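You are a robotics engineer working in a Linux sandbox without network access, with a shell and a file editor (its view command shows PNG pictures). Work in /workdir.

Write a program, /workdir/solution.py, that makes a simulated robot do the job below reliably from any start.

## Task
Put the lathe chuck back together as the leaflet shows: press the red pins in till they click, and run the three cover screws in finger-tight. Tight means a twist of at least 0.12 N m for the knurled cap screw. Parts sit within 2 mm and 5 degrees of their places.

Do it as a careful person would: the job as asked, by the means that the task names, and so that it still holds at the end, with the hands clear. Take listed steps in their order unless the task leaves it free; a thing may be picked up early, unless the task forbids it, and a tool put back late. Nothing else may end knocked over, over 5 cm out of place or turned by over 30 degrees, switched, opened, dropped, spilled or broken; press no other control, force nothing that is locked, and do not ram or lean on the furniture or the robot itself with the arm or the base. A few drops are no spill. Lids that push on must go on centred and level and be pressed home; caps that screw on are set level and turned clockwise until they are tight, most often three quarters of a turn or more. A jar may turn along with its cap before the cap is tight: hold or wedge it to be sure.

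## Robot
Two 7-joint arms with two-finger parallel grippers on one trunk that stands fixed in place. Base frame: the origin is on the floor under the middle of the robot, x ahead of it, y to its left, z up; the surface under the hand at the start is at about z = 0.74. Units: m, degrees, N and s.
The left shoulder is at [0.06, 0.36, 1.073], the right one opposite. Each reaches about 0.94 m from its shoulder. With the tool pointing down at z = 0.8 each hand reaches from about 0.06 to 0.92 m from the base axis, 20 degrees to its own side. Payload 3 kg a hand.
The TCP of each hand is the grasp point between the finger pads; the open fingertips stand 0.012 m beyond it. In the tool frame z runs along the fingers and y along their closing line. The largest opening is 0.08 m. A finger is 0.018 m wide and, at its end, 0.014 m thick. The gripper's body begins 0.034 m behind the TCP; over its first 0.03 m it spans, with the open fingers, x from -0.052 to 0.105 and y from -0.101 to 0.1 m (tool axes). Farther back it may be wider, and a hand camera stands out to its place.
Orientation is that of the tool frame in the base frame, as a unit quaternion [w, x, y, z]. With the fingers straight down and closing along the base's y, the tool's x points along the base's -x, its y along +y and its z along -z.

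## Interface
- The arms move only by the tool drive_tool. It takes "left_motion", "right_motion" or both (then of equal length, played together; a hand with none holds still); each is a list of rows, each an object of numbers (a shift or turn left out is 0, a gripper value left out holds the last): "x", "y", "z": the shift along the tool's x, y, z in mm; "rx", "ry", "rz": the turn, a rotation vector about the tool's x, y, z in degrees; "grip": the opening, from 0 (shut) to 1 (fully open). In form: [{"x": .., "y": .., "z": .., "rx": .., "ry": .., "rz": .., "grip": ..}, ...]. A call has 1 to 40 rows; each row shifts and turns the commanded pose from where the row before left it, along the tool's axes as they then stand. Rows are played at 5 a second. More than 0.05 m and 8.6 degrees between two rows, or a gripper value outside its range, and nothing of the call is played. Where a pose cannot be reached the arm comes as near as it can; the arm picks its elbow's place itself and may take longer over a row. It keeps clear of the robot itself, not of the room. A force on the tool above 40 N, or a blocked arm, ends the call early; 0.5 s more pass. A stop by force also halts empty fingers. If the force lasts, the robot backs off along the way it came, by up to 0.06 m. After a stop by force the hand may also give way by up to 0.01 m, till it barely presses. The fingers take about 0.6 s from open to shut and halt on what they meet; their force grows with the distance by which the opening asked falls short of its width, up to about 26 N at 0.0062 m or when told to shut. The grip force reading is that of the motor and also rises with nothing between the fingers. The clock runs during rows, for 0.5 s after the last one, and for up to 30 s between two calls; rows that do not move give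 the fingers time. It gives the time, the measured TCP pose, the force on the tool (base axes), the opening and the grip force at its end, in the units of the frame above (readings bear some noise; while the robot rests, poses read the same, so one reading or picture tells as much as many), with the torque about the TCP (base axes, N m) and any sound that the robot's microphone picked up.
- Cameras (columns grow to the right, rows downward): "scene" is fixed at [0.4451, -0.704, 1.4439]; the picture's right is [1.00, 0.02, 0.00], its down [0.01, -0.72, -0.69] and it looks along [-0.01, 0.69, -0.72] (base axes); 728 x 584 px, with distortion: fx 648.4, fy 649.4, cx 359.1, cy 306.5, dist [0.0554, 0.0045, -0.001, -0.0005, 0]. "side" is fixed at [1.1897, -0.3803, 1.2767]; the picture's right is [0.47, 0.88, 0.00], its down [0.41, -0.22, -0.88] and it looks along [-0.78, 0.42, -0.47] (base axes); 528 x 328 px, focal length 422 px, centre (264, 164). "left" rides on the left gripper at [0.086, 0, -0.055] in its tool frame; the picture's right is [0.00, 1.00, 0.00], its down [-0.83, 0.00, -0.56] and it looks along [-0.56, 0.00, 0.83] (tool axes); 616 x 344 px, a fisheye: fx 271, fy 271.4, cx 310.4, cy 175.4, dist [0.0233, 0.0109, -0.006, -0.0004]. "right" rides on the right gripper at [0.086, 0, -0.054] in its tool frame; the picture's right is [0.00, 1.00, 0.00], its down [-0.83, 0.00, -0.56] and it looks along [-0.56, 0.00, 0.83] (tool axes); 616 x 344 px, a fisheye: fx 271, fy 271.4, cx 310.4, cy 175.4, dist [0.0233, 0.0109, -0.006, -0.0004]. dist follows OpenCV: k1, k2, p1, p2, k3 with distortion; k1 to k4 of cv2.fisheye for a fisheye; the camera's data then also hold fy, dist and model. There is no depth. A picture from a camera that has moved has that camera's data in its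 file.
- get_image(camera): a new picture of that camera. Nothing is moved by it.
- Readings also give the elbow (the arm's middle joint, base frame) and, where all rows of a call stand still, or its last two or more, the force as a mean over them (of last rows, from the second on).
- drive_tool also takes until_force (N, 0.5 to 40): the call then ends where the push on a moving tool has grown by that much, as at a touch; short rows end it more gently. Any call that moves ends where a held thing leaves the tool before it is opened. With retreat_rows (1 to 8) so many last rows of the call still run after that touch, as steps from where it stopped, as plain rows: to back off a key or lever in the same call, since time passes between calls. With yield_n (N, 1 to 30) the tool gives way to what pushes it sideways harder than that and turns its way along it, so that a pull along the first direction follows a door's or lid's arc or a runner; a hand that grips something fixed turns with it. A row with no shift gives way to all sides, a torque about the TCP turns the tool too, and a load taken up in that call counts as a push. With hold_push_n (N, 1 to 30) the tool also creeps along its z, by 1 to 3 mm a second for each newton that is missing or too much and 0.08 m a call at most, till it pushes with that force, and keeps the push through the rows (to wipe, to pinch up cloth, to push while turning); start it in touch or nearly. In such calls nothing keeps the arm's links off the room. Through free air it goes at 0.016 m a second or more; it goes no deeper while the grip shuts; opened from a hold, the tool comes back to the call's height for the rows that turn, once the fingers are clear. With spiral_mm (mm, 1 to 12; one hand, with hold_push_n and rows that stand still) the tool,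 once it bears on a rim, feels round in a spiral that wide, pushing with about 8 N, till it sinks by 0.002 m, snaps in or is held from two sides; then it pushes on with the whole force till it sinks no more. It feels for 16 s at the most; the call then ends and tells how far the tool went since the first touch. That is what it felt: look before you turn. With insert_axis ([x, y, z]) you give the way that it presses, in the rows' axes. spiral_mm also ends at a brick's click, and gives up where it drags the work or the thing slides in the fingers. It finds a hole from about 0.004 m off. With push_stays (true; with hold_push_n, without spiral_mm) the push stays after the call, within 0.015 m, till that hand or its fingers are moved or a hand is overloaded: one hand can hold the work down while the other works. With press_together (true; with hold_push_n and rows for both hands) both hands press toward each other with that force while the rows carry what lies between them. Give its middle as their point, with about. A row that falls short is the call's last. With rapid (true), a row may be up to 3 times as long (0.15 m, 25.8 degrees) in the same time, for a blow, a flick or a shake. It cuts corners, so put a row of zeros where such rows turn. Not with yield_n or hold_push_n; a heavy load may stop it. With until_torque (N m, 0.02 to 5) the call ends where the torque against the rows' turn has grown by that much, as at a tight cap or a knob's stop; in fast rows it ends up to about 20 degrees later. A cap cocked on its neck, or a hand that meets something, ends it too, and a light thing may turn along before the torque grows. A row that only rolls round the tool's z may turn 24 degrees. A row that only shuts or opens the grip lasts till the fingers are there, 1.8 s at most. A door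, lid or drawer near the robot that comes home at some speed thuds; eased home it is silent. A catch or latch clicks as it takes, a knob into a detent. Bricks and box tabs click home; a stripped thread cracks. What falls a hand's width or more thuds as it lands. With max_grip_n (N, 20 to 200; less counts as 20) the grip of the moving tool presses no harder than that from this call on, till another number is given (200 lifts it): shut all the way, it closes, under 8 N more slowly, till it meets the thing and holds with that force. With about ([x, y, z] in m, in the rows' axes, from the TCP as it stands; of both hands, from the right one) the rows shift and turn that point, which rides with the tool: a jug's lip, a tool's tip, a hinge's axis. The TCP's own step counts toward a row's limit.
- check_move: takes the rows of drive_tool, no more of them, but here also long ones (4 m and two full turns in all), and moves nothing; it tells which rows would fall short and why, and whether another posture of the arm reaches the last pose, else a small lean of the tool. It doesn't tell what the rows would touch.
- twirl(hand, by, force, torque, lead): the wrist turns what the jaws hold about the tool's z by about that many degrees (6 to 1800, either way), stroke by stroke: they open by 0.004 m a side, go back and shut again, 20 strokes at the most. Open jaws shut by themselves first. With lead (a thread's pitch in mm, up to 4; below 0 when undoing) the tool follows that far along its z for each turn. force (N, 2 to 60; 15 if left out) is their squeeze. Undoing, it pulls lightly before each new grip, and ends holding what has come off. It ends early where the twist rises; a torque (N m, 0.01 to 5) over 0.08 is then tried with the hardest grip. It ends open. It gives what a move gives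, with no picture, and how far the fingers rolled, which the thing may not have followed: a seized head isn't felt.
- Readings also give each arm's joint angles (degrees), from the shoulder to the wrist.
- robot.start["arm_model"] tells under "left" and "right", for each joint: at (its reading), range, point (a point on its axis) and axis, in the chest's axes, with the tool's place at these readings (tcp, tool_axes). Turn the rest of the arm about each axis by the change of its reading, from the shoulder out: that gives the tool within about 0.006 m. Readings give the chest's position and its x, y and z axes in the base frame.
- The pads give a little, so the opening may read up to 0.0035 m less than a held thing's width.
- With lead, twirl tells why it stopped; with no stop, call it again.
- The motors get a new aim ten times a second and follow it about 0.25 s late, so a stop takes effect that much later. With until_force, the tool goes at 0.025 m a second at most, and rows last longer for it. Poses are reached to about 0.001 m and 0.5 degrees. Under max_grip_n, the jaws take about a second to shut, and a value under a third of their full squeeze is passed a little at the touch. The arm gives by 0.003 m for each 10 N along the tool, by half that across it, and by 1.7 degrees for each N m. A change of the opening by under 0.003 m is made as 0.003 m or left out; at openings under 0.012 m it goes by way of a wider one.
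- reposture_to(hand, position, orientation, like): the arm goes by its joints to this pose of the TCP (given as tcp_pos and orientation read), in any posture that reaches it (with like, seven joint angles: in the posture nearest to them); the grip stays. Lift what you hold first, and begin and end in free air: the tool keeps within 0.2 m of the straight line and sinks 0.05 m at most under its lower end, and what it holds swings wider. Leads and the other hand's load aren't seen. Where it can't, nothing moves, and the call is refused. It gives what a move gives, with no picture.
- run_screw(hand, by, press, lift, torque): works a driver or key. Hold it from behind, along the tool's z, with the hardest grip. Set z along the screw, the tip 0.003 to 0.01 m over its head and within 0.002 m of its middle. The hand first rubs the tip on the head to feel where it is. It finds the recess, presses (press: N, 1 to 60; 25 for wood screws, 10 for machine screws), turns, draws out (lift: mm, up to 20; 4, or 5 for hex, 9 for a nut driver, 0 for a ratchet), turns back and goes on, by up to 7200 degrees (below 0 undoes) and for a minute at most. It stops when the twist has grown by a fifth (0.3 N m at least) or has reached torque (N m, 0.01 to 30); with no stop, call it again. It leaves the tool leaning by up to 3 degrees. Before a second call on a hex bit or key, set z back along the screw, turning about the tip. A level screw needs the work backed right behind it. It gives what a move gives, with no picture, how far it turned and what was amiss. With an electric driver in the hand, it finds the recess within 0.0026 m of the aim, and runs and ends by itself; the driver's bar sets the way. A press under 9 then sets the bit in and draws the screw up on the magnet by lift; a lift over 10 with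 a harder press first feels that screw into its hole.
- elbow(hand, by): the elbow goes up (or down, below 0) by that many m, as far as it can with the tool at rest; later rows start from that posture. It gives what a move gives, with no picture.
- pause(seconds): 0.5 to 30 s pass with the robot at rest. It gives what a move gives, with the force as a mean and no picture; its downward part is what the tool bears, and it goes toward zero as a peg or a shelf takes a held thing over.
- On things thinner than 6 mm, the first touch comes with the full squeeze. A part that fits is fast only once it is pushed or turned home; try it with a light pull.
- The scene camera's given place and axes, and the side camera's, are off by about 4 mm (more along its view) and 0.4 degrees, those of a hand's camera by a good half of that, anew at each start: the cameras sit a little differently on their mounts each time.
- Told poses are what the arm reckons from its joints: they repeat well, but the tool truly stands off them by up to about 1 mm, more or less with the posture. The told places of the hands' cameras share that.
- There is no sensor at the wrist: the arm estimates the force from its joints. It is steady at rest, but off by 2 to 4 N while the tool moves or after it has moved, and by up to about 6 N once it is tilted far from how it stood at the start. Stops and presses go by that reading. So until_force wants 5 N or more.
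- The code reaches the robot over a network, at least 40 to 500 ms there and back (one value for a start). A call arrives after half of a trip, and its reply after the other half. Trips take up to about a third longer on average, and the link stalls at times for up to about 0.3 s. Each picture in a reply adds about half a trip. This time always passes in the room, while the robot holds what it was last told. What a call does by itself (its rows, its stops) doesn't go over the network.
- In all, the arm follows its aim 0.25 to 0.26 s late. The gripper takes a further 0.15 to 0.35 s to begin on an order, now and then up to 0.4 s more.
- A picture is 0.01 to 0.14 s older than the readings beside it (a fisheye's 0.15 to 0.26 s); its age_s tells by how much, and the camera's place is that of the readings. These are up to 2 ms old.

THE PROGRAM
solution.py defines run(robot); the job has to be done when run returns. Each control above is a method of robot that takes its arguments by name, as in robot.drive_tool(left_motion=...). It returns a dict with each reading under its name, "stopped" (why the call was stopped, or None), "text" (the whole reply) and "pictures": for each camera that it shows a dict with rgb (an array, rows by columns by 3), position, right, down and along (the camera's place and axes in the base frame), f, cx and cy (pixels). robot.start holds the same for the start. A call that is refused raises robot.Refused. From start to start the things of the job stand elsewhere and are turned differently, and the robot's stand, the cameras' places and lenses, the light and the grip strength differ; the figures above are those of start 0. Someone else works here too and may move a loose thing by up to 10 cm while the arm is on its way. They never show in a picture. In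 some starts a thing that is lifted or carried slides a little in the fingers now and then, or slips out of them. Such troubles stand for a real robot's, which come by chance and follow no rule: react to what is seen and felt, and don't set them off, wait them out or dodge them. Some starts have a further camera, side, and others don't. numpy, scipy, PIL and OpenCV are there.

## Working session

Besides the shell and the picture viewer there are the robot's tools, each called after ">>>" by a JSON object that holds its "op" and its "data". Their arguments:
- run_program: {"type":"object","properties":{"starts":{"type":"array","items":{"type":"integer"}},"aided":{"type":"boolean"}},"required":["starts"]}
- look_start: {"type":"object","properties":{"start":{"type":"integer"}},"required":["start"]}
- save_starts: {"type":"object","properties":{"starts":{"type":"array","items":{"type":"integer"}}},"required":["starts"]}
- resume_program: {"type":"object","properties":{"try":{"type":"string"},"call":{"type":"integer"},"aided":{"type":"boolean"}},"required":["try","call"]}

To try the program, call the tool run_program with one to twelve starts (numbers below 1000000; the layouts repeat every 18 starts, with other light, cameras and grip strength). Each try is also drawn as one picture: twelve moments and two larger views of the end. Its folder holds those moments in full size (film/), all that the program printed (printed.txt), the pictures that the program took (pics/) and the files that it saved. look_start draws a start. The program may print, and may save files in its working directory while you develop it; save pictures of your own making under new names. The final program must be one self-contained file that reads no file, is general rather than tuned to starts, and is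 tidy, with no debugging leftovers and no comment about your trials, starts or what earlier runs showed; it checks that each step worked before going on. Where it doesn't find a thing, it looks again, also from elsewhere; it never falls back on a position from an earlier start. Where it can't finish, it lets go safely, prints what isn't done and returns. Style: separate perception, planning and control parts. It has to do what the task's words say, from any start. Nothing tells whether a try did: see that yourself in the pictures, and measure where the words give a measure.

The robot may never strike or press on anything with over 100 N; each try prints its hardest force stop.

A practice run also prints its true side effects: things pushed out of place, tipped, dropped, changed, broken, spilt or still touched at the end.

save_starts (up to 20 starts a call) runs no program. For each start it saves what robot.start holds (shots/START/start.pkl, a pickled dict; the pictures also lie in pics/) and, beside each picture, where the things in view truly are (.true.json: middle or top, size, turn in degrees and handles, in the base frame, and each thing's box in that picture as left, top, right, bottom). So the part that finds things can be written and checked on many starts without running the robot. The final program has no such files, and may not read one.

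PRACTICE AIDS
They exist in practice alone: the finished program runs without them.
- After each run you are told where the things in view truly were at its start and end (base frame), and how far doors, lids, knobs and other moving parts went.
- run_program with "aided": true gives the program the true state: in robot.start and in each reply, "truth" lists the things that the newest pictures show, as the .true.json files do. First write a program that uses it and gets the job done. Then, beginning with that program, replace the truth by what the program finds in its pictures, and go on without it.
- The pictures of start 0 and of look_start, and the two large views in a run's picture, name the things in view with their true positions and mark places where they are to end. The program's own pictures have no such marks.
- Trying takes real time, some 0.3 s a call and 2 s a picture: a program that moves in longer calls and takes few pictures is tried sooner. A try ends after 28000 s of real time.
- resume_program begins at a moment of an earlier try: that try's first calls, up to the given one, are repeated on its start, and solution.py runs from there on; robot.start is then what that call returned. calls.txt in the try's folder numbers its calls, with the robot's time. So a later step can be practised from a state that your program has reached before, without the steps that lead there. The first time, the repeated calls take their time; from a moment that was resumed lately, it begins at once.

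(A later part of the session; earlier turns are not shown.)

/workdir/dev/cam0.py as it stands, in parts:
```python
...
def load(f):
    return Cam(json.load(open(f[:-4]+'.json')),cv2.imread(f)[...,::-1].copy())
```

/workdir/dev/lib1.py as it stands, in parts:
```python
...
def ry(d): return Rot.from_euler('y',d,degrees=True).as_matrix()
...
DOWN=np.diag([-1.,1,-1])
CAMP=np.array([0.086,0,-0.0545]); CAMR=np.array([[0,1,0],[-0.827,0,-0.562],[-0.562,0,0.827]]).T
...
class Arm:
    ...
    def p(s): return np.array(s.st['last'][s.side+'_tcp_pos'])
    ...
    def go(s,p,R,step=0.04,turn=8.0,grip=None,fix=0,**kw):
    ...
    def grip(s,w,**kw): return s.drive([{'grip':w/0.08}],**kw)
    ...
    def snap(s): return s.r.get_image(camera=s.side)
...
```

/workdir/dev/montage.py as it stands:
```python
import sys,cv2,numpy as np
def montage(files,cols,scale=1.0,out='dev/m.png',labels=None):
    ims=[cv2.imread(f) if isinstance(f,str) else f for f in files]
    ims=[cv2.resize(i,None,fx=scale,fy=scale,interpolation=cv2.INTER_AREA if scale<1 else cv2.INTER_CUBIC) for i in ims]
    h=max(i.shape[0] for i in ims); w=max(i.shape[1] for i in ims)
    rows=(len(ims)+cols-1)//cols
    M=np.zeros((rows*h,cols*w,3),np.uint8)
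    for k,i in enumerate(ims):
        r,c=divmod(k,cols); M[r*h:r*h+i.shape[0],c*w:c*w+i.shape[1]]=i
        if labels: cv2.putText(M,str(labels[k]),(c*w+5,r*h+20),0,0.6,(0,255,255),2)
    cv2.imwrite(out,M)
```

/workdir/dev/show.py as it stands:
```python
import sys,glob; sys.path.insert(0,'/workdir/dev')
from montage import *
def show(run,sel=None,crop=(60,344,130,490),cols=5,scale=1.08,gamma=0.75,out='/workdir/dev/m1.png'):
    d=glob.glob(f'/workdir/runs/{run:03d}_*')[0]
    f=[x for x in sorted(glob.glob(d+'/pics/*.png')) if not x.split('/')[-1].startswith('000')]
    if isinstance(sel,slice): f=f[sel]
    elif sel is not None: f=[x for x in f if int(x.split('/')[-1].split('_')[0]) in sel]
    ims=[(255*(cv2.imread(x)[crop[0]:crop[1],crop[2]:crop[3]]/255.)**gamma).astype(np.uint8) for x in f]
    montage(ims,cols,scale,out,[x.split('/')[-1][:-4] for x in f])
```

>>> {"op": "resume_program", "data": {"try": "008_start0", "call": 193}}

```text
start 0: the program ran to its end; ended at 386 s after 49 calls; force stops 0; side effects: none; picture: runs/009_start0/film.png
truly, at the start (base frame, m): scroll gear middle [0.609, 0.278, 0.752], turned 50.0 degrees; thrust ring middle [0.364, 0.267, 0.744], turned 50.0 degrees; back cover middle [0.561, 0.497, 0.75], turned -104.0 degrees; pinion middle [0.37, -0.135, 0.761], turned -77.0 degrees; pinion middle [0.384, -0.198, 0.761], turned -77.0 degrees; pinion middle [0.399, -0.262, 0.761], turned -77.0 degrees; retaining pin middle [0.571, -0.294, 0.746], turned -95.0 degrees; knurled cap screw middle [0.669, 0.166, 0.748], turned 59.0 degrees; retaining pin middle [0.684, -0.002, 0.746], turned -132.0 degrees; knurled cap screw middle [0.357, -0.034, 0.748], turned 94.0 degrees; retaining pin middle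 [0.64, -0.072, 0.746], turned -151.0 degrees; knurled cap screw middle [0.487, -0.352, 0.748], turned 40.0 degrees; parts block middle [0.427, -0.188, 0.749], turned -77.0 degrees; leaflet middle [0.845, 0.052, 0.873], turned -80.0 degrees
truly, at the end (base frame, m): back cover middle [0.511, 0.1, 0.817], turned -90.0 degrees; pinion middle [0.495, 0.057, 0.794], turned -30.0 degrees; pinion middle [0.495, 0.143, 0.794], turned -151.0 degrees; pinion middle [0.569, 0.1, 0.794], turned 89.0 degrees; retaining pin middle [0.49, 0.152, 0.81], turned -93.0 degrees; knurled cap screw middle [0.669, 0.166, 0.748], turned 59.0 degrees; retaining pin middle [0.684, -0.002, 0.746], turned -132.0 degrees; knurled cap screw middle [0.357, -0.034, 0.748], turned 94.0 degrees; retaining pin middle [0.64, -0.072, 0.746], turned -151.0 degrees; knurled cap screw middle [0.46, 0.1, 0.814], turned -96.0 degrees; parts block middle [0.427, -0.188, 0.749], turned -77.0 degrees; leaflet middle [0.845, 0.052, 0.873], turned -80.0 degrees
 -239.60000000000002 z [0.4594, 0.1009, 0.8311] Fz 0.4 Tz -0.03 J 28.3 62.9 t 342.6  []
shut [0.4596, 0.1005, 0.8312] F [0.8, 1.3, 1.9] T [-0.32, 0.14, -0.02] w 0.0155 g 26.0 t 344.0 
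roll 240 z [0.4602, 0.1003, 0.8303] Fz -1.2 Tz -0.15 J -17.3 -155.6 t 346.7  []
roll -240.0 z [0.4599, 0.0998, 0.8303] Fz 0.3 Tz -0.12 J 28.7 62.5 t 351.2  []
shut [0.4596, 0.1003, 0.8305] F [-2.9, 4.3, 0.8] T [-0.39, -0.24, -0.09] w 0.0155 g 25.8 t 352.3 
roll 240 z [0.4605, 0.1002, 0.8297] Fz -2.1 Tz -0.24 J -17.0 -155.3 t 355.0  []
roll -240.0 z [0.4598, 0.1003, 0.8292] Fz -2.1 Tz -0.24 J 29.2 62.5 t 359.4  []
shut [0.4597, 0.1002, 0.8294] F [-0.1, 2.1, -1.5] T [-0.27, -0.04, -0.27] w 0.0155 g 26.2 t 360.7 
roll 240 z [0.4598, 0.1007, 0.8291] Fz -0.9 Tz 0.01 J 18.4 9.4 t 362.2 stopped in row 3 (left hand): the torque grew by the amount asked; the commanded pose is n []
roll 3 z [0.4594, 0.1008, 0.8291] Fz -1.7 Tz 0.05 J 17.9 6.8 t 363.1  []
roll 3 z [0.4594, 0.1008, 0.8291] Fz -1.5 Tz -0.03 J 17.5 4.4 t 364.0  []
roll 3 z [0.4594, 0.1008, 0.8291] Fz -0.7 Tz -0.11 J 17.0 1.7 t 365.0  []
roll 3 z [0.4594, 0.1008, 0.8291] Fz -0.5 Tz -0.18 J 16.3 -1.3 t 365.9  []
roll 3 z [0.4594, 0.1009, 0.8291] Fz -1.5 Tz -0.13 J 15.6 -4.2 t 366.8  []
roll 3 z [0.4595, 0.1009, 0.8291] Fz 0.4 Tz -0.12 J 15.1 -7.1 t 367.7  []
roll 60 z [0.4599, 0.1006, 0.8291] Fz -1.3 Tz -0.14 J 3.5 -62.0 t 370.4  []
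roll -3 z [0.4599, 0.1005, 0.8291] Fz -0.5 Tz -0.12 J 4.0 -59.7 t 371.7  []
roll -3 z [0.4599, 0.1005, 0.8291] Fz 0.7 Tz -0.24 J 4.7 -56.4 t 372.5  []
roll -3 z [0.4599, 0.1005, 0.8291] Fz -0.4 Tz -0.3 J 5.3 -53.6 t 373.5  []
open [0.4598, 0.1005, 0.8291] F [0.3, 2.4, -0.4] T [-0.32, -0.06, -0.3] w 0.0225 g 0.1 t 374.8 
shut [0.4599, 0.1004, 0.8294] F [2.8, 1.3, 0.2] T [-0.27, -0.03, -0.28] w 0.0155 g 25.6 t 376.4 
roll 2 z [0.4599, 0.1004, 0.8294] Fz 0.4 Tz -0.27 J 4.9 -55.4 t 377.3  []
roll 2 z [0.4599, 0.1005, 0.8294] Fz -0.3 Tz -0.13 J 4.5 -57.2 t 378.2  []
roll 2 z [0.4599, 0.1007, 0.8294] Fz -1.4 Tz -0.09 J 4.1 -58.9 t 379.1  []
roll 2 z [0.4599, 0.1008, 0.8294] Fz -1.2 Tz -0.18 J 3.7 -60.8 t 380.0  []
roll 2 z [0.4601, 0.1008, 0.8296] Fz -1.1 Tz -0.23 J 3.7 -62.2 t 380.9  []
roll 2 z [0.4601, 0.1008, 0.8296] Fz -0.9 Tz -0.21 J 3.3 -64.0 t 381.9  []
roll 2 z [0.4601, 0.1008, 0.8296] Fz -1.1 Tz -0.17 J 3.0 -65.6 t 382.8  []
roll 2 z [0.4601, 0.1009, 0.8297] Fz -2.3 Tz -0.11 J 2.4 -67.8 t 383.7  []
open [0.4592, 0.101, 0.8297] F [-0.5, 2.0, -1.9] T [-0.36, -0.15, -0.09] w 0.023 g 0.1 t 385.5
```

```bash
cd /workdir; cut -c1-170 runs/009_start0/printed.txt | head -32
```

```text
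roll 120 z [0.4604, 0.1007, 0.8345] Fz 0.1 Tz -0.08 J -1.3 -71.6 t 311.8  []
roll -156.8 z [0.4601, 0.1006, 0.835] Fz -1.3 Tz -0.24 J 27.8 72.8 t 315.6  []
shut [0.4598, 0.1002, 0.8351] F [-0.1, 2.9, -1.6] T [-0.34, -0.1, -0.24] w 0.0152 g 26.1 t 316.9 
roll 240 z [0.4602, 0.1004, 0.8339] Fz -0.2 Tz 0.02 J -16.9 -146.5 t 321.2  []
roll -231.7 z [0.46, 0.1004, 0.8334] Fz 0.7 Tz -0.1 J 27.1 64.8 t 325.7  []
shut [0.4601, 0.1005, 0.8334] F [0.5, 2.5, 0.7] T [-0.36, -0.11, -0.09] w 0.0155 g 26.3 t 327.0 
roll 240 z [0.46, 0.1003, 0.8323] Fz 0.0 Tz -0.09 J -17.5 -153.4 t 330.0  []
roll -238.4 z [0.4597, 0.1, 0.8323] Fz -1.3 Tz -0.02 J 27.5 62.7 t 334.3  []
shut [0.4596, 0.1001, 0.8323] F [-0.5, 2.3, -1.2] T [-0.42, -0.16, 0.0] w 0.0155 g 25.7 t 335.4 
roll 240 z [0.4604, 0.1003, 0.8314] Fz -0.3 Tz -0.13 J -17.5 -154.9 t 338.1  []
roll -239.60000000000002 z [0.4594, 0.1009, 0.8311] Fz 0.4 Tz -0.03 J 28.3 62.9 t 342.6  []
shut [0.4596, 0.1005, 0.8312] F [0.8, 1.3, 1.9] T [-0.32, 0.14, -0.02] w 0.0155 g 26.0 t 344.0 
roll 240 z [0.4602, 0.1003, 0.8303] Fz -1.2 Tz -0.15 J -17.3 -155.6 t 346.7  []
roll -240.0 z [0.4599, 0.0998, 0.8303] Fz 0.3 Tz -0.12 J 28.7 62.5 t 351.2  []
shut [0.4596, 0.1003, 0.8305] F [-2.9, 4.3, 0.8] T [-0.39, -0.24, -0.09] w 0.0155 g 25.8 t 352.3 
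roll 240 z [0.4605, 0.1002, 0.8297] Fz -2.1 Tz -0.24 J -17.0 -155.3 t 355.0  []
roll -240.0 z [0.4598, 0.1003, 0.8292] Fz -2.1 Tz -0.24 J 29.2 62.5 t 359.4  []
shut [0.4597, 0.1002, 0.8294] F [-0.1, 2.1, -1.5] T [-0.27, -0.04, -0.27] w 0.0155 g 26.2 t 360.7 
roll 240 z [0.4598, 0.1007, 0.8291] Fz -0.9 Tz 0.01 J 18.4 9.4 t 362.2 stopped in row 3 (left hand): the torque grew by the amount asked; the commanded pose is n []
roll 3 z [0.4594, 0.1008, 0.8291] Fz -1.7 Tz 0.05 J 17.9 6.8 t 363.1  []
roll 3 z [0.4594, 0.1008, 0.8291] Fz -1.5 Tz -0.03 J 17.5 4.4 t 364.0  []
roll 3 z [0.4594, 0.1008, 0.8291] Fz -0.7 Tz -0.11 J 17.0 1.7 t 365.0  []
roll 3 z [0.4594, 0.1008, 0.8291] Fz -0.5 Tz -0.18 J 16.3 -1.3 t 365.9  []
roll 3 z [0.4594, 0.1009, 0.8291] Fz -1.5 Tz -0.13 J 15.6 -4.2 t 366.8  []
roll 3 z [0.4595, 0.1009, 0.8291] Fz 0.4 Tz -0.12 J 15.1 -7.1 t 367.7  []
roll 60 z [0.4599, 0.1006, 0.8291] Fz -1.3 Tz -0.14 J 3.5 -62.0 t 370.4  []
roll -3 z [0.4599, 0.1005, 0.8291] Fz -0.5 Tz -0.12 J 4.0 -59.7 t 371.7  []
roll -3 z [0.4599, 0.1005, 0.8291] Fz 0.7 Tz -0.24 J 4.7 -56.4 t 372.5  []
roll -3 z [0.4599, 0.1005, 0.8291] Fz -0.4 Tz -0.3 J 5.3 -53.6 t 373.5  []
open [0.4598, 0.1005, 0.8291] F [0.3, 2.4, -0.4] T [-0.32, -0.06, -0.3] w 0.0225 g 0.1 t 374.8 
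shut [0.4599, 0.1004, 0.8294] F [2.8, 1.3, 0.2] T [-0.27, -0.03, -0.28] w 0.0155 g 25.6 t 376.4 
roll 2 z [0.4599, 0.1004, 0.8294] Fz 0.4 Tz -0.27 J 4.9 -55.4 t 377.3  []
```

```bash
cd /workdir; tail -1 runs/009_start0/calls.txt; cat > dev/e9.py <<'E'
def run(robot):
    st={'last':robot.start}; L=Arm(robot,'left',st); Rr=Arm(robot,'right',st)
    def roll(n,d,z=0,say=True,**kw):
        o=L.r.drive_tool(left_motion=[{'rz':float(d),'z':float(z)}]*n,**kw); st['last']=o
        return o
    def back():
        j=st['last']['left_joint angles'][6]
        n=max(1,int(np.ceil(abs(40-j)/24))); roll(n,-(40-j)/n)
    def trial(tag,d,n):
        out=[]
        for t in (0.1,0.15,0.2,0.25,0.3,0.35,0.4,0.5):
            L.grip(0.023); back()
            if tag=='tight': L.grip(0)
            o=roll(n,d,until_torque=t); out.append((t,(o['stopped'] or '-')[11:17],o['left_ft_torque'][2],'crack' in o['text']))
        print(tag,d,out)
    trial('tight',6,12); trial('tight',20,6); trial('free',6,12); trial('free',20,10)
E
(cat dev/lib1.py; cat dev/e9.py) > solution.py
```

```text
242 385.7 s get_image
```

>>> {"op": "resume_program", "data": {"try": "009_start0", "call": 242}}

```text
start 0: the program ran to its end; ended at 580 s after 112 calls; force stops 0; side effects: none; picture: runs/010_start0/film.png
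truly, at the start (base frame, m): scroll gear middle [0.609, 0.278, 0.752], turned 50.0 degrees; thrust ring middle [0.364, 0.267, 0.744], turned 50.0 degrees; back cover middle [0.561, 0.497, 0.75], turned -104.0 degrees; pinion middle [0.37, -0.135, 0.761], turned -77.0 degrees; pinion middle [0.384, -0.198, 0.761], turned -77.0 degrees; pinion middle [0.399, -0.262, 0.761], turned -77.0 degrees; retaining pin middle [0.571, -0.294, 0.746], turned -95.0 degrees; knurled cap screw middle [0.669, 0.166, 0.748], turned 59.0 degrees; retaining pin middle [0.684, -0.002, 0.746], turned -132.0 degrees; knurled cap screw middle [0.357, -0.034, 0.748], turned 94.0 degrees; retaining pin middle [0.64, -0.072, 0.746], turned -151.0 degrees; knurled cap screw middle [0.487, -0.352, 0.748], turned 40.0 degrees; parts block middle [0.427, -0.188, 0.749], turned -77.0 degrees; leaflet middle [0.845, 0.052, 0.873], turned -80.0 degrees
truly, at the end (base frame, m): back cover middle [0.511, 0.1, 0.817], turned -90.0 degrees; pinion middle [0.495, 0.057, 0.794], turned -30.0 degrees; pinion middle [0.495, 0.143, 0.794], turned -151.0 degrees; pinion middle [0.569, 0.1, 0.794], turned 89.0 degrees; retaining pin middle [0.49, 0.152, 0.81], turned -93.0 degrees; knurled cap screw middle [0.669, 0.166, 0.748], turned 59.0 degrees; retaining pin middle [0.684, -0.002, 0.746], turned -132.0 degrees; knurled cap screw middle [0.357, -0.034, 0.748], turned 94.0 degrees; retaining pin middle [0.64, -0.072, 0.746], turned -151.0 degrees; knurled cap screw middle [0.46, 0.1, 0.813], turned -104.0 degrees; parts block middle [0.427, -0.188, 0.749], turned -77.0 degrees; leaflet middle [0.845, 0.052, 0.873], turned -80.0 degrees
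tight 6 [(0.1, 'row 2 ', 0.01, False), (0.15, 'row 7 ', 0.16, False), (0.2, 'row 6 ', 0.02, False), (0.25, '', 0.16, False), (0.3, '', 0.09, False), (0.35, '', -0.05, False), (0.4, '', 0.0, False), (0.5, '', -0.14, False)]
tight 20 [(0.1, 'row 2 ', -0.03, False), (0.15, 'row 2 ', 0.03, False), (0.2, 'row 3 ', 0.03, False), (0.25, 'row 3 ', -0.31, False), (0.3, 'row 3 ', -0.09, False), (0.35, 'row 3 ', 0.12, False), (0.4, '', 0.02, False), (0.5, '', 0.05, False)]
free 6 [(0.1, '', -0.12, False), (0.15, '', -0.12, False), (0.2, '', -0.14, False), (0.25, '', -0.15, False), (0.3, '', -0.13, False), (0.35, '', 0.04, False), (0.4, '', -0.05, False), (0.5, '', -0.15, False)]
free 20 [(0.1, 'row 3 ', -0.04, False), (0.15, 'row 3 ', -0.05, False), (0.2, '', -0.12, False), (0.25, '', -0.03, False), (0.3, '', -0.14, False), (0.35, '', -0.13, False), (0.4, '', -0.17, False), (0.5, '', -0.1, False)]
```

>>> {"op": "save_starts", "data": {"starts": [18,27,34,180009,900016]}}

```text
shots/18: start.pkl, pics/000_scene.true.json, pics/000_right.true.json, pics/000_left.true.json, pics/000_side.true.json
shots/27: start.pkl, pics/000_scene.true.json, pics/000_right.true.json, pics/000_left.true.json, pics/000_side.true.json
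shots/34: start.pkl, pics/000_scene.true.json, pics/000_right.true.json, pics/000_left.true.json, pics/000_side.true.json
shots/180009: start.pkl, pics/000_scene.true.json, pics/000_right.true.json, pics/000_left.true.json, pics/000_side.true.json
shots/900016: start.pkl, pics/000_scene.true.json, pics/000_right.true.json, pics/000_left.true.json, pics/000_side.true.json
```

```bash
cd /workdir; python3 - <<'E'
import json,pickle
for i in (0,18,9,27,180009,16,34,900016):
    d=pickle.load(open(f'/workdir/shots/{i}/start.pkl','rb'))
    print('---',i,list(d['pictures']),d['left_tcp_pos'],d['pictures']['left']['f'],d['pictures']['left']['rgb'].shape,d['pictures']['left'].get('model'),d['pictures']['scene']['position'])
    seen={}
    for c in d['pictures']:
        for t in json.load(open(f'/workdir/shots/{i}/pics/000_{c}.true.json'))['things']:
            seen[(t['name'],tuple(t['centre']))]=t
    print([(k[1],seen[k]['tilt']) for k in sorted(seen) if k[0][:3] in('knu','ret')])
for i in range(18):
    d=pickle.load(open(f'/workdir/shots/{i}/start.pkl','rb'))
    print(i,[(p['f'],p['rgb'].shape[:2],p.get('model'),p['cx'],p['cy']) for p in (d['pictures']['left'],d['pictures']['right'])])
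E
```

```text
--- 0 ['scene', 'right', 'left', 'side'] [0.5957, 0.1833, 1.0944] 271.0 (344, 616, 3) fisheye [ 0.4451 -0.704   1.4439]
[((0.357, -0.034, 0.748), 90), ((0.487, -0.352, 0.748), 90), ((0.669, 0.166, 0.748), 90), ((0.571, -0.294, 0.746), 90), ((0.64, -0.072, 0.746), 90), ((0.684, -0.002, 0.746), 90)]
--- 18 ['scene', 'right', 'left', 'side'] [0.5273, 0.1441, 1.0834] 271.0 (344, 616, 3) fisheye [1.0909 0.024  1.6293]
[((0.357, -0.034, 0.748), 90), ((0.487, -0.352, 0.748), 90), ((0.669, 0.166, 0.748), 90), ((0.571, -0.294, 0.746), 90), ((0.64, -0.072, 0.746), 90), ((0.684, -0.002, 0.746), 90)]
--- 9 ['scene', 'right', 'left', 'side'] [0.576, 0.3206, 1.0069] 271.0 (344, 616, 3) fisheye [1.0287 0.3401 1.6893]
[((0.397, -0.032, 0.751), 180), ((0.476, -0.051, 0.752), 124), ((0.741, -0.158, 0.748), 90), ((0.398, 0.037, 0.746), 90), ((0.639, 0.129, 0.746), 90), ((0.798, -0.153, 0.746), 90)]
--- 27 ['scene', 'right', 'left', 'side'] [0.4993, 0.3597, 1.013] 271.0 (344, 616, 3) fisheye [0.6696 0.1776 1.8635]
[((0.397, -0.032, 0.751), 180), ((0.476, -0.051, 0.752), 124), ((0.741, -0.158, 0.748), 90), ((0.398, 0.037, 0.746), 90), ((0.639, 0.129, 0.746), 90), ((0.798, -0.153, 0.746), 90)]
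--- 180009 ['scene', 'right', 'left', 'side'] [0.5245, 0.3434, 1.0402] 271.0 (344, 616, 3) fisheye [0.6656 0.1612 1.8643]
[((0.397, -0.032, 0.751), 180), ((0.476, -0.051, 0.752), 124), ((0.741, -0.158, 0.748), 90), ((0.398, 0.037, 0.746), 90), ((0.639, 0.129, 0.746), 90), ((0.798, -0.153, 0.746), 90)]
--- 16 ['scene', 'right', 'left', 'side'] [0.4895, 0.1777, 1.0877] 271.0 (344, 616, 3) fisheye [ 0.0196 -1.2408  1.1454]
[((0.341, -0.344, 0.748), 90), ((0.647, -0.179, 0.748), 90), ((0.75, -0.371, 0.748), 90), ((0.361, -0.279, 0.746), 90), ((0.513, -0.468, 0.751), 126), ((0.599, -0.062, 0.756), 90)]
--- 34 ['scene', 'right', 'left', 'side'] [0.5743, 0.1994, 1.0093] 271.0 (344, 616, 3) fisheye [ 0.0643 -0.8356  1.2741]
[((0.341, -0.344, 0.748), 90), ((0.647, -0.179, 0.748), 90), ((0.75, -0.371, 0.748), 90), ((0.361, -0.279, 0.746), 90), ((0.513, -0.468, 0.751), 126), ((0.599, -0.062, 0.756), 90)]
--- 900016 ['scene', 'right', 'left', 'side'] [0.6255, 0.1839, 1.1117] 271.0 (344, 616, 3) fisheye [0.1285 0.0664 1.8619]
[((0.341, -0.344, 0.748), 90), ((0.647, -0.179, 0.748), 90), ((0.75, -0.371, 0.748), 90), ((0.361, -0.279, 0.746), 90), ((0.513, -0.468, 0.751), 126), ((0.599, -0.062, 0.756), 90)]
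0 [(271.0, (344, 616), 'fisheye', 310.4, 175.4), (271.0, (344, 616), 'fisheye', 310.4, 175.4)]
1 [(271.0, (344, 616), 'fisheye', 310.4, 175.4), (271.0, (344, 616), 'fisheye', 310.4, 175.4)]
2 [(271.0, (344, 616), 'fisheye', 310.4, 175.4), (271.0, (344, 616), 'fisheye', 310.4, 175.4)]
3 [(271.0, (344, 616), 'fisheye', 310.4, 175.4), (271.0, (344, 616), 'fisheye', 310.4, 175.4)]
4 [(271.0, (344, 616), 'fisheye', 310.4, 175.4), (271.0, (344, 616), 'fisheye', 310.4, 175.4)]
5 [(271.0, (344, 616), 'fisheye', 310.4, 175.4), (271.0, (344, 616), 'fisheye', 310.4, 175.4)]
6 [(271.0, (344, 616), 'fisheye', 310.4, 175.4), (271.0, (344, 616), 'fisheye', 310.4, 175.4)]
7 [(271.0, (344, 616), 'fisheye', 310.4, 175.4), (271.0, (344, 616), 'fisheye', 310.4, 175.4)]
8 [(271.0, (344, 616), 'fisheye', 310.4, 175.4), (271.0, (344, 616), 'fisheye', 310.4, 175.4)]
9 [(271.0, (344, 616), 'fisheye', 310.4, 175.4), (271.0, (344, 616), 'fisheye', 310.4, 175.4)]
10 [(271.0, (344, 616), 'fisheye', 310.4, 175.4), (271.0, (344, 616), 'fisheye', 310.4, 175.4)]
11 [(271.0, (344, 616), 'fisheye', 310.4, 175.4), (271.0, (344, 616), 'fisheye', 310.4, 175.4)]
12 [(271.0, (344, 616), 'fisheye', 310.4, 175.4), (271.0, (344, 616), 'fisheye', 310.4, 175.4)]
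13 [(271.0, (344, 616), 'fisheye', 310.4, 175.4), (271.0, (344, 616), 'fisheye', 310.4, 175.4)]
14 [(271.0, (344, 616), 'fisheye', 310.4, 175.4), (271.0, (344, 616), 'fisheye', 310.4, 175.4)]
15 [(271.0, (344, 616), 'fisheye', 310.4, 175.4), (271.0, (344, 616), 'fisheye', 310.4, 175.4)]
16 [(271.0, (344, 616), 'fisheye', 310.4, 175.4), (271.0, (344, 616), 'fisheye', 310.4, 175.4)]
17 [(271.0, (344, 616), 'fisheye', 310.4, 175.4), (271.0, (344, 616), 'fisheye', 310.4, 175.4)]
```

```bash
cd /workdir
cat > dev/e10.py <<'E'
def run(robot):
    st={'last':robot.start}; L=Arm(robot,'left',st); Rr=Arm(robot,'right',st)
    R=ry(20)@DOWN
    def at(A,x,y,z=1.13):
        p=np.array([x,y,z])-R@CAMP; A.go(p,R); A.snap()
    L.go([0.42,0.42,1.06],DOWN); Rr.go([0.42,-0.42,1.06],DOWN)
    for x,y in [(0.36,-0.38),(0.36,-0.08),(0.58,-0.1),(0.62,-0.38)]: at(Rr,x,y)
    Rr.go([0.42,-0.45,1.06],DOWN)
    for x,y in [(0.36,0.40),(0.36,0.10),(0.56,0.12),(0.58,0.40)]: at(L,x,y)
E
(cat dev/lib1.py; cat dev/e10.py) > solution.py
```

```text
(no output)
```

>>> {"op": "run_program", "data": {"starts": [5,6,7,9,11,16]}}

```text
start 5: the program ran to its end; ended at 27 s after 19 calls; force stops 0; side effects: none; picture: runs/012_start5/film.png
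truly, at the start (base frame, m): scroll gear middle [0.325, 0.02, 0.752], turned -155.0 degrees; thrust ring middle [0.442, 0.186, 0.744], turned -177.0 degrees; back cover middle [0.476, 0.33, 0.75], turned -179.0 degrees; pinion middle [0.427, -0.3, 0.761], turned -85.0 degrees; pinion middle [0.432, -0.365, 0.761], turned -85.0 degrees; pinion middle [0.438, -0.429, 0.761], turned -85.0 degrees; retaining pin middle [0.551, -0.171, 0.746], turned -47.0 degrees; knurled cap screw middle [0.313, -0.33, 0.748], turned -13.0 degrees; retaining pin middle [0.307, -0.119, 0.746], turned -26.0 degrees; knurled cap screw middle [0.589, -0.398, 0.747], turned 28.0 degrees; retaining pin middle [0.353, -0.13, 0.746], turned 165.0 degrees; knurled cap screw middle [0.675, -0.242, 0.748], turned 79.0 degrees; parts block middle [0.476, -0.361, 0.749], turned -85.0 degrees; leaflet middle [0.707, 0.027, 0.873], turned -82.0 degrees
truly, at the end (base frame, m): scroll gear middle [0.325, 0.02, 0.752], turned -155.0 degrees; thrust ring middle [0.442, 0.186, 0.744], turned -177.0 degrees; back cover middle [0.476, 0.33, 0.75], turned -179.0 degrees; pinion middle [0.427, -0.3, 0.761], turned -85.0 degrees; pinion middle [0.432, -0.365, 0.761], turned -85.0 degrees; pinion middle [0.438, -0.429, 0.761], turned -85.0 degrees; retaining pin middle [0.551, -0.171, 0.746], turned -47.0 degrees; knurled cap screw middle [0.313, -0.33, 0.748], turned -13.0 degrees; retaining pin middle [0.307, -0.119, 0.746], turned -26.0 degrees; knurled cap screw middle [0.589, -0.398, 0.747], turned 28.0 degrees; retaining pin middle [0.353, -0.13, 0.746], turned 165.0 degrees; knurled cap screw middle [0.675, -0.242, 0.748], turned 79.0 degrees; parts block middle [0.476, -0.361, 0.749], turned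 -85.0 degrees; leaflet middle [0.707, 0.027, 0.873], turned -82.0 degrees; felt oil dauber middle [1.03, 0.26, 0.896], turned 90.0 degrees; swarf pan middle [1.045, 0.41, 0.867], turned 93.0 degrees
truly, parts that move: spray bottle trigger turns from 0 (shut) to 20 (open) degrees: -0 at the start, -0 to -0 on the way, -0 at the end

start 6: the program ran to its end; ended at 32 s after 19 calls; force stops 0; side effects: none; picture: runs/012_start6/film.png
truly, at the start (base frame, m): scroll gear middle [0.678, 0.209, 0.752], turned 56.0 degrees; thrust ring middle [0.487, 0.232, 0.744], turned -150.0 degrees; back cover middle [0.663, 0.407, 0.75], turned 126.0 degrees; pinion middle [0.618, -0.155, 0.761], turned -92.0 degrees; pinion middle [0.616, -0.22, 0.761], turned -92.0 degrees; pinion middle [0.614, -0.285, 0.761], turned -92.0 degrees; retaining pin middle [0.457, 0.046, 0.746], turned -95.0 degrees; knurled cap screw middle [0.741, 0.016, 0.748], turned -176.0 degrees; retaining pin middle [0.521, -0.179, 0.746], turned 140.0 degrees; knurled cap screw middle [0.878, -0.325, 0.748], turned 141.0 degrees; retaining pin middle [0.771, -0.073, 0.746], turned -10.0 degrees; knurled cap screw middle [0.7, -0.079, 0.748], turned 57.0 degrees; parts block middle [0.66, -0.222, 0.749], turned -92.0 degrees; leaflet middle [0.906, -0.01, 0.873], turned -88.0 degrees
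truly, at the end (base frame, m): scroll gear middle [0.678, 0.209, 0.752], turned 56.0 degrees; thrust ring middle [0.487, 0.232, 0.744], turned -150.0 degrees; back cover middle [0.663, 0.407, 0.75], turned 126.0 degrees; pinion middle [0.618, -0.155, 0.761], turned -92.0 degrees; pinion middle [0.616, -0.22, 0.761], turned -92.0 degrees; pinion middle [0.614, -0.285, 0.761], turned -92.0 degrees; retaining pin middle [0.457, 0.046, 0.746], turned -95.0 degrees; knurled cap screw middle [0.741, 0.016, 0.748], turned -176.0 degrees; retaining pin middle [0.521, -0.179, 0.746], turned 140.0 degrees; knurled cap screw middle [0.878, -0.325, 0.748], turned 141.0 degrees; retaining pin middle [0.771, -0.073, 0.746], turned -10.0 degrees; knurled cap screw middle [0.7, -0.079, 0.748], turned 57.0 degrees

start 7: the program ran to its end; ended at 25 s after 19 calls; force stops 0; side effects: none; picture: runs/012_start7/film.png
truly, at the start (base frame, m): scroll gear middle [0.568, 0.301, 0.752], turned -74.0 degrees; thrust ring middle [0.347, 0.107, 0.744], turned -62.0 degrees; back cover middle [0.371, 0.348, 0.75], turned -1.0 degrees; pinion middle [0.41, -0.178, 0.761], turned -88.0 degrees; pinion middle [0.412, -0.243, 0.761], turned -88.0 degrees; pinion middle [0.415, -0.308, 0.761], turned -88.0 degrees; retaining pin middle [0.428, -0.073, 0.756], turned -101.0 degrees; knurled cap screw middle [0.584, -0.09, 0.748], turned 49.0 degrees; retaining pin middle [0.476, 0.135, 0.746], turned 0.0 degrees; knurled cap screw middle [0.384, -0.09, 0.748], turned 41.0 degrees; retaining pin middle [0.609, 0.053, 0.746], turned -157.0 degrees; knurled cap screw middle [0.578, -0.14, 0.748], turned -51.0 degrees; parts block middle [0.456, -0.241, 0.749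], turned -88.0 degrees; leaflet middle [0.759, 0.119, 0.873], turned -95.0 degrees; lid middle [1.035, -0.31, 1.065], turned 90.0 degrees; cutting fluid bottle middle [1.035, -0.31, 0.961], turned 90.0 degrees
truly, at the end (base frame, m): scroll gear middle [0.568, 0.301, 0.752], turned -74.0 degrees; thrust ring middle [0.347, 0.107, 0.744], turned -62.0 degrees; back cover middle [0.371, 0.348, 0.75], turned -1.0 degrees; pinion middle [0.41, -0.178, 0.761], turned -88.0 degrees; pinion middle [0.412, -0.243, 0.761], turned -88.0 degrees; pinion middle [0.415, -0.308, 0.761], turned -88.0 degrees; retaining pin middle [0.428, -0.073, 0.756], turned -101.0 degrees; knurled cap screw middle [0.584, -0.09, 0.748], turned 49.0 degrees; retaining pin middle [0.476, 0.135, 0.746], turned 0.0 degrees; knurled cap screw middle [0.384, -0.09, 0.748], turned 41.0 degrees; retaining pin middle [0.609, 0.053, 0.746], turned -157.0 degrees; knurled cap screw middle [0.578, -0.14, 0.748], turned -51.0 degrees; leaflet middle [0.759, 0.119, 0.873], turned -95.0 degrees; parts block middle [0.456, -0.241, 0.749], turned -88.0 degrees; felt oil dauber middle [1.03, 0.31, 0.896], turned 90.0 degrees
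truly, parts that move: spray bottle trigger turns from 0 (shut) to 20 (open) degrees: -0 at the start, -0 to -0 on the way, -0 at the end

start 9: the program ran to its end; ended at 25 s after 19 calls; force stops 0; side effects: none; picture: runs/012_start9/film.png
truly, at the start (base frame, m): scroll gear middle [0.505, 0.285, 0.752], turned 5.0 degrees; thrust ring middle [0.371, 0.107, 0.744], turned -154.0 degrees; back cover middle [0.513, 0.478, 0.75], turned -128.0 degrees; pinion middle [0.436, -0.087, 0.761], turned -102.0 degrees; pinion middle [0.422, -0.151, 0.761], turned -102.0 degrees; pinion middle [0.409, -0.214, 0.761], turned -102.0 degrees; retaining pin middle [0.639, 0.129, 0.746], turned -59.0 degrees; knurled cap screw middle [0.741, -0.158, 0.748], turned -25.0 degrees; retaining pin middle [0.398, 0.037, 0.746], turned -154.0 degrees; knurled cap screw middle [0.397, -0.032, 0.751], turned 134.0 degrees; retaining pin middle [0.798, -0.153, 0.746], turned 82.0 degrees; knurled cap screw middle [0.476, -0.051, 0.752], turned 0.0 degrees; leaflet middle [0.786, 0.207, 0.873], turned -90.0 degrees; parts block middle [0.465, -0.16, 0.749], turned -102.0 degrees
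truly, at the end (base frame, m): scroll gear middle [0.505, 0.285, 0.752], turned 5.0 degrees; thrust ring middle [0.371, 0.107, 0.744], turned -154.0 degrees; back cover middle [0.513, 0.478, 0.75], turned -128.0 degrees; pinion middle [0.436, -0.087, 0.761], turned -102.0 degrees; pinion middle [0.422, -0.151, 0.761], turned -102.0 degrees; pinion middle [0.409, -0.214, 0.761], turned -102.0 degrees; retaining pin middle [0.639, 0.129, 0.746], turned -59.0 degrees; knurled cap screw middle [0.741, -0.158, 0.748], turned -25.0 degrees; retaining pin middle [0.398, 0.037, 0.746], turned -154.0 degrees; knurled cap screw middle [0.397, -0.032, 0.751], turned 134.0 degrees; retaining pin middle [0.798, -0.153, 0.746], turned 82.0 degrees; knurled cap screw middle [0.476, -0.051, 0.752], turned 0.0 degrees; leaflet middle [0.786, 0.207, 0.873], turned -90.0 degrees; parts block middle [0.465, -0.16, 0.749], turned -102.0 degrees

start 11: the program ran to its end; ended at 26 s after 19 calls; force stops 0; side effects: none; picture: runs/012_start11/film.png
truly, at the start (base frame, m): scroll gear middle [0.439, 0.219, 0.752], turned 175.0 degrees; thrust ring middle [0.611, 0.138, 0.744], turned 11.0 degrees; back cover middle [0.546, 0.434, 0.75], turned 170.0 degrees; pinion middle [0.446, -0.172, 0.761], turned -90.0 degrees; pinion middle [0.446, -0.237, 0.761], turned -90.0 degrees; pinion middle [0.445, -0.302, 0.761], turned -90.0 degrees; retaining pin middle [0.64, -0.131, 0.746], turned -104.0 degrees; knurled cap screw middle [0.37, -0.067, 0.748], turned 21.0 degrees; retaining pin middle [0.474, -0.343, 0.756], turned -129.0 degrees; knurled cap screw middle [0.681, -0.199, 0.748], turned -174.0 degrees; retaining pin middle [0.339, -0.18, 0.746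], turned 157.0 degrees; knurled cap screw middle [0.504, -0.421, 0.748], turned -177.0 degrees; parts block middle [0.489, -0.237, 0.749], turned -90.0 degrees; leaflet middle [0.782, 0.117, 0.873], turned -97.0 degrees
truly, at the end (base frame, m): scroll gear middle [0.439, 0.219, 0.752], turned 175.0 degrees; thrust ring middle [0.611, 0.138, 0.744], turned 11.0 degrees; back cover middle [0.546, 0.434, 0.75], turned 170.0 degrees; pinion middle [0.446, -0.172, 0.761], turned -90.0 degrees; pinion middle [0.446, -0.237, 0.761], turned -90.0 degrees; pinion middle [0.445, -0.302, 0.761], turned -90.0 degrees; retaining pin middle [0.64, -0.131, 0.746], turned -104.0 degrees; knurled cap screw middle [0.37, -0.067, 0.748], turned 21.0 degrees; retaining pin middle [0.474, -0.343, 0.756], turned -129.0 degrees; knurled cap screw middle [0.681, -0.199, 0.748], turned -174.0 degrees; retaining pin middle [0.339, -0.18, 0.746], turned 157.0 degrees; knurled cap screw middle [0.504, -0.421, 0.748], turned -177.0 degrees; parts block middle [0.489, -0.237, 0.749], turned -90.0 degrees; leaflet middle [0.782, 0.117, 0.873], turned -97.0 degrees; felt oil dauber middle [1.03, 0.36, 0.896], turned 90.0 degrees; oil pad tin middle [1.03, 0.28, 0.86], turned 90.0 degrees

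start 16: the program ran to its end; ended at 27 s after 19 calls; force stops 0; side effects: none; picture: runs/012_start16/film.png
truly, at the start (base frame, m): scroll gear middle [0.374, 0.214, 0.752], turned 164.0 degrees; thrust ring middle [0.44, 0.075, 0.744], turned 129.0 degrees; back cover middle [0.539, 0.408, 0.75], turned 23.0 degrees; pinion middle [0.503, -0.294, 0.761], turned -88.0 degrees; pinion middle [0.505, -0.359, 0.761], turned -88.0 degrees; pinion middle [0.507, -0.424, 0.761], turned -88.0 degrees; retaining pin middle [0.599, -0.062, 0.756], turned -70.0 degrees; knurled cap screw middle [0.75, -0.371, 0.748], turned -104.0 degrees; retaining pin middle [0.513, -0.468, 0.751], turned -129.0 degrees; knurled cap screw middle [0.647, -0.179, 0.748], turned 47.0 degrees; retaining pin middle [0.361, -0.279, 0.746], turned -71.0 degrees; knurled cap screw middle [0.341, -0.344, 0.748], turned 5.0 degrees; parts block middle [0.549, -0.358, 0.749], turned -88.0 degrees; leaflet middle [0.821, -0.074, 0.873], turned -94.0 degrees
truly, at the end (base frame, m): scroll gear middle [0.374, 0.214, 0.752], turned 164.0 degrees; thrust ring middle [0.44, 0.075, 0.744], turned 129.0 degrees; back cover middle [0.539, 0.408, 0.75], turned 23.0 degrees; pinion middle [0.503, -0.294, 0.761], turned -88.0 degrees; pinion middle [0.505, -0.359, 0.761], turned -88.0 degrees; pinion middle [0.507, -0.424, 0.761], turned -88.0 degrees; retaining pin middle [0.599, -0.062, 0.756], turned -70.0 degrees; knurled cap screw middle [0.75, -0.371, 0.748], turned -104.0 degrees; retaining pin middle [0.513, -0.468, 0.751], turned -129.0 degrees; knurled cap screw middle [0.647, -0.179, 0.748], turned 47.0 degrees; retaining pin middle [0.361, -0.279, 0.746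], turned -71.0 degrees; knurled cap screw middle [0.341, -0.344, 0.748], turned 5.0 degrees; parts block middle [0.549, -0.358, 0.749], turned -88.0 degrees
```

```bash
cd /workdir; ls runs; python3 -c "
import sys; sys.path.insert(0,'dev')
from show import *
show(12,crop=(0,344,0,616),scale=0.8,cols=4,gamma=1)"
```

```text
002_start0
003_start0
004_start0
005_start0
006_start0
007_start0
008_start0
009_start0
010_start0
012_start11
012_start16
012_start5
012_start6
012_start7
012_start9
```

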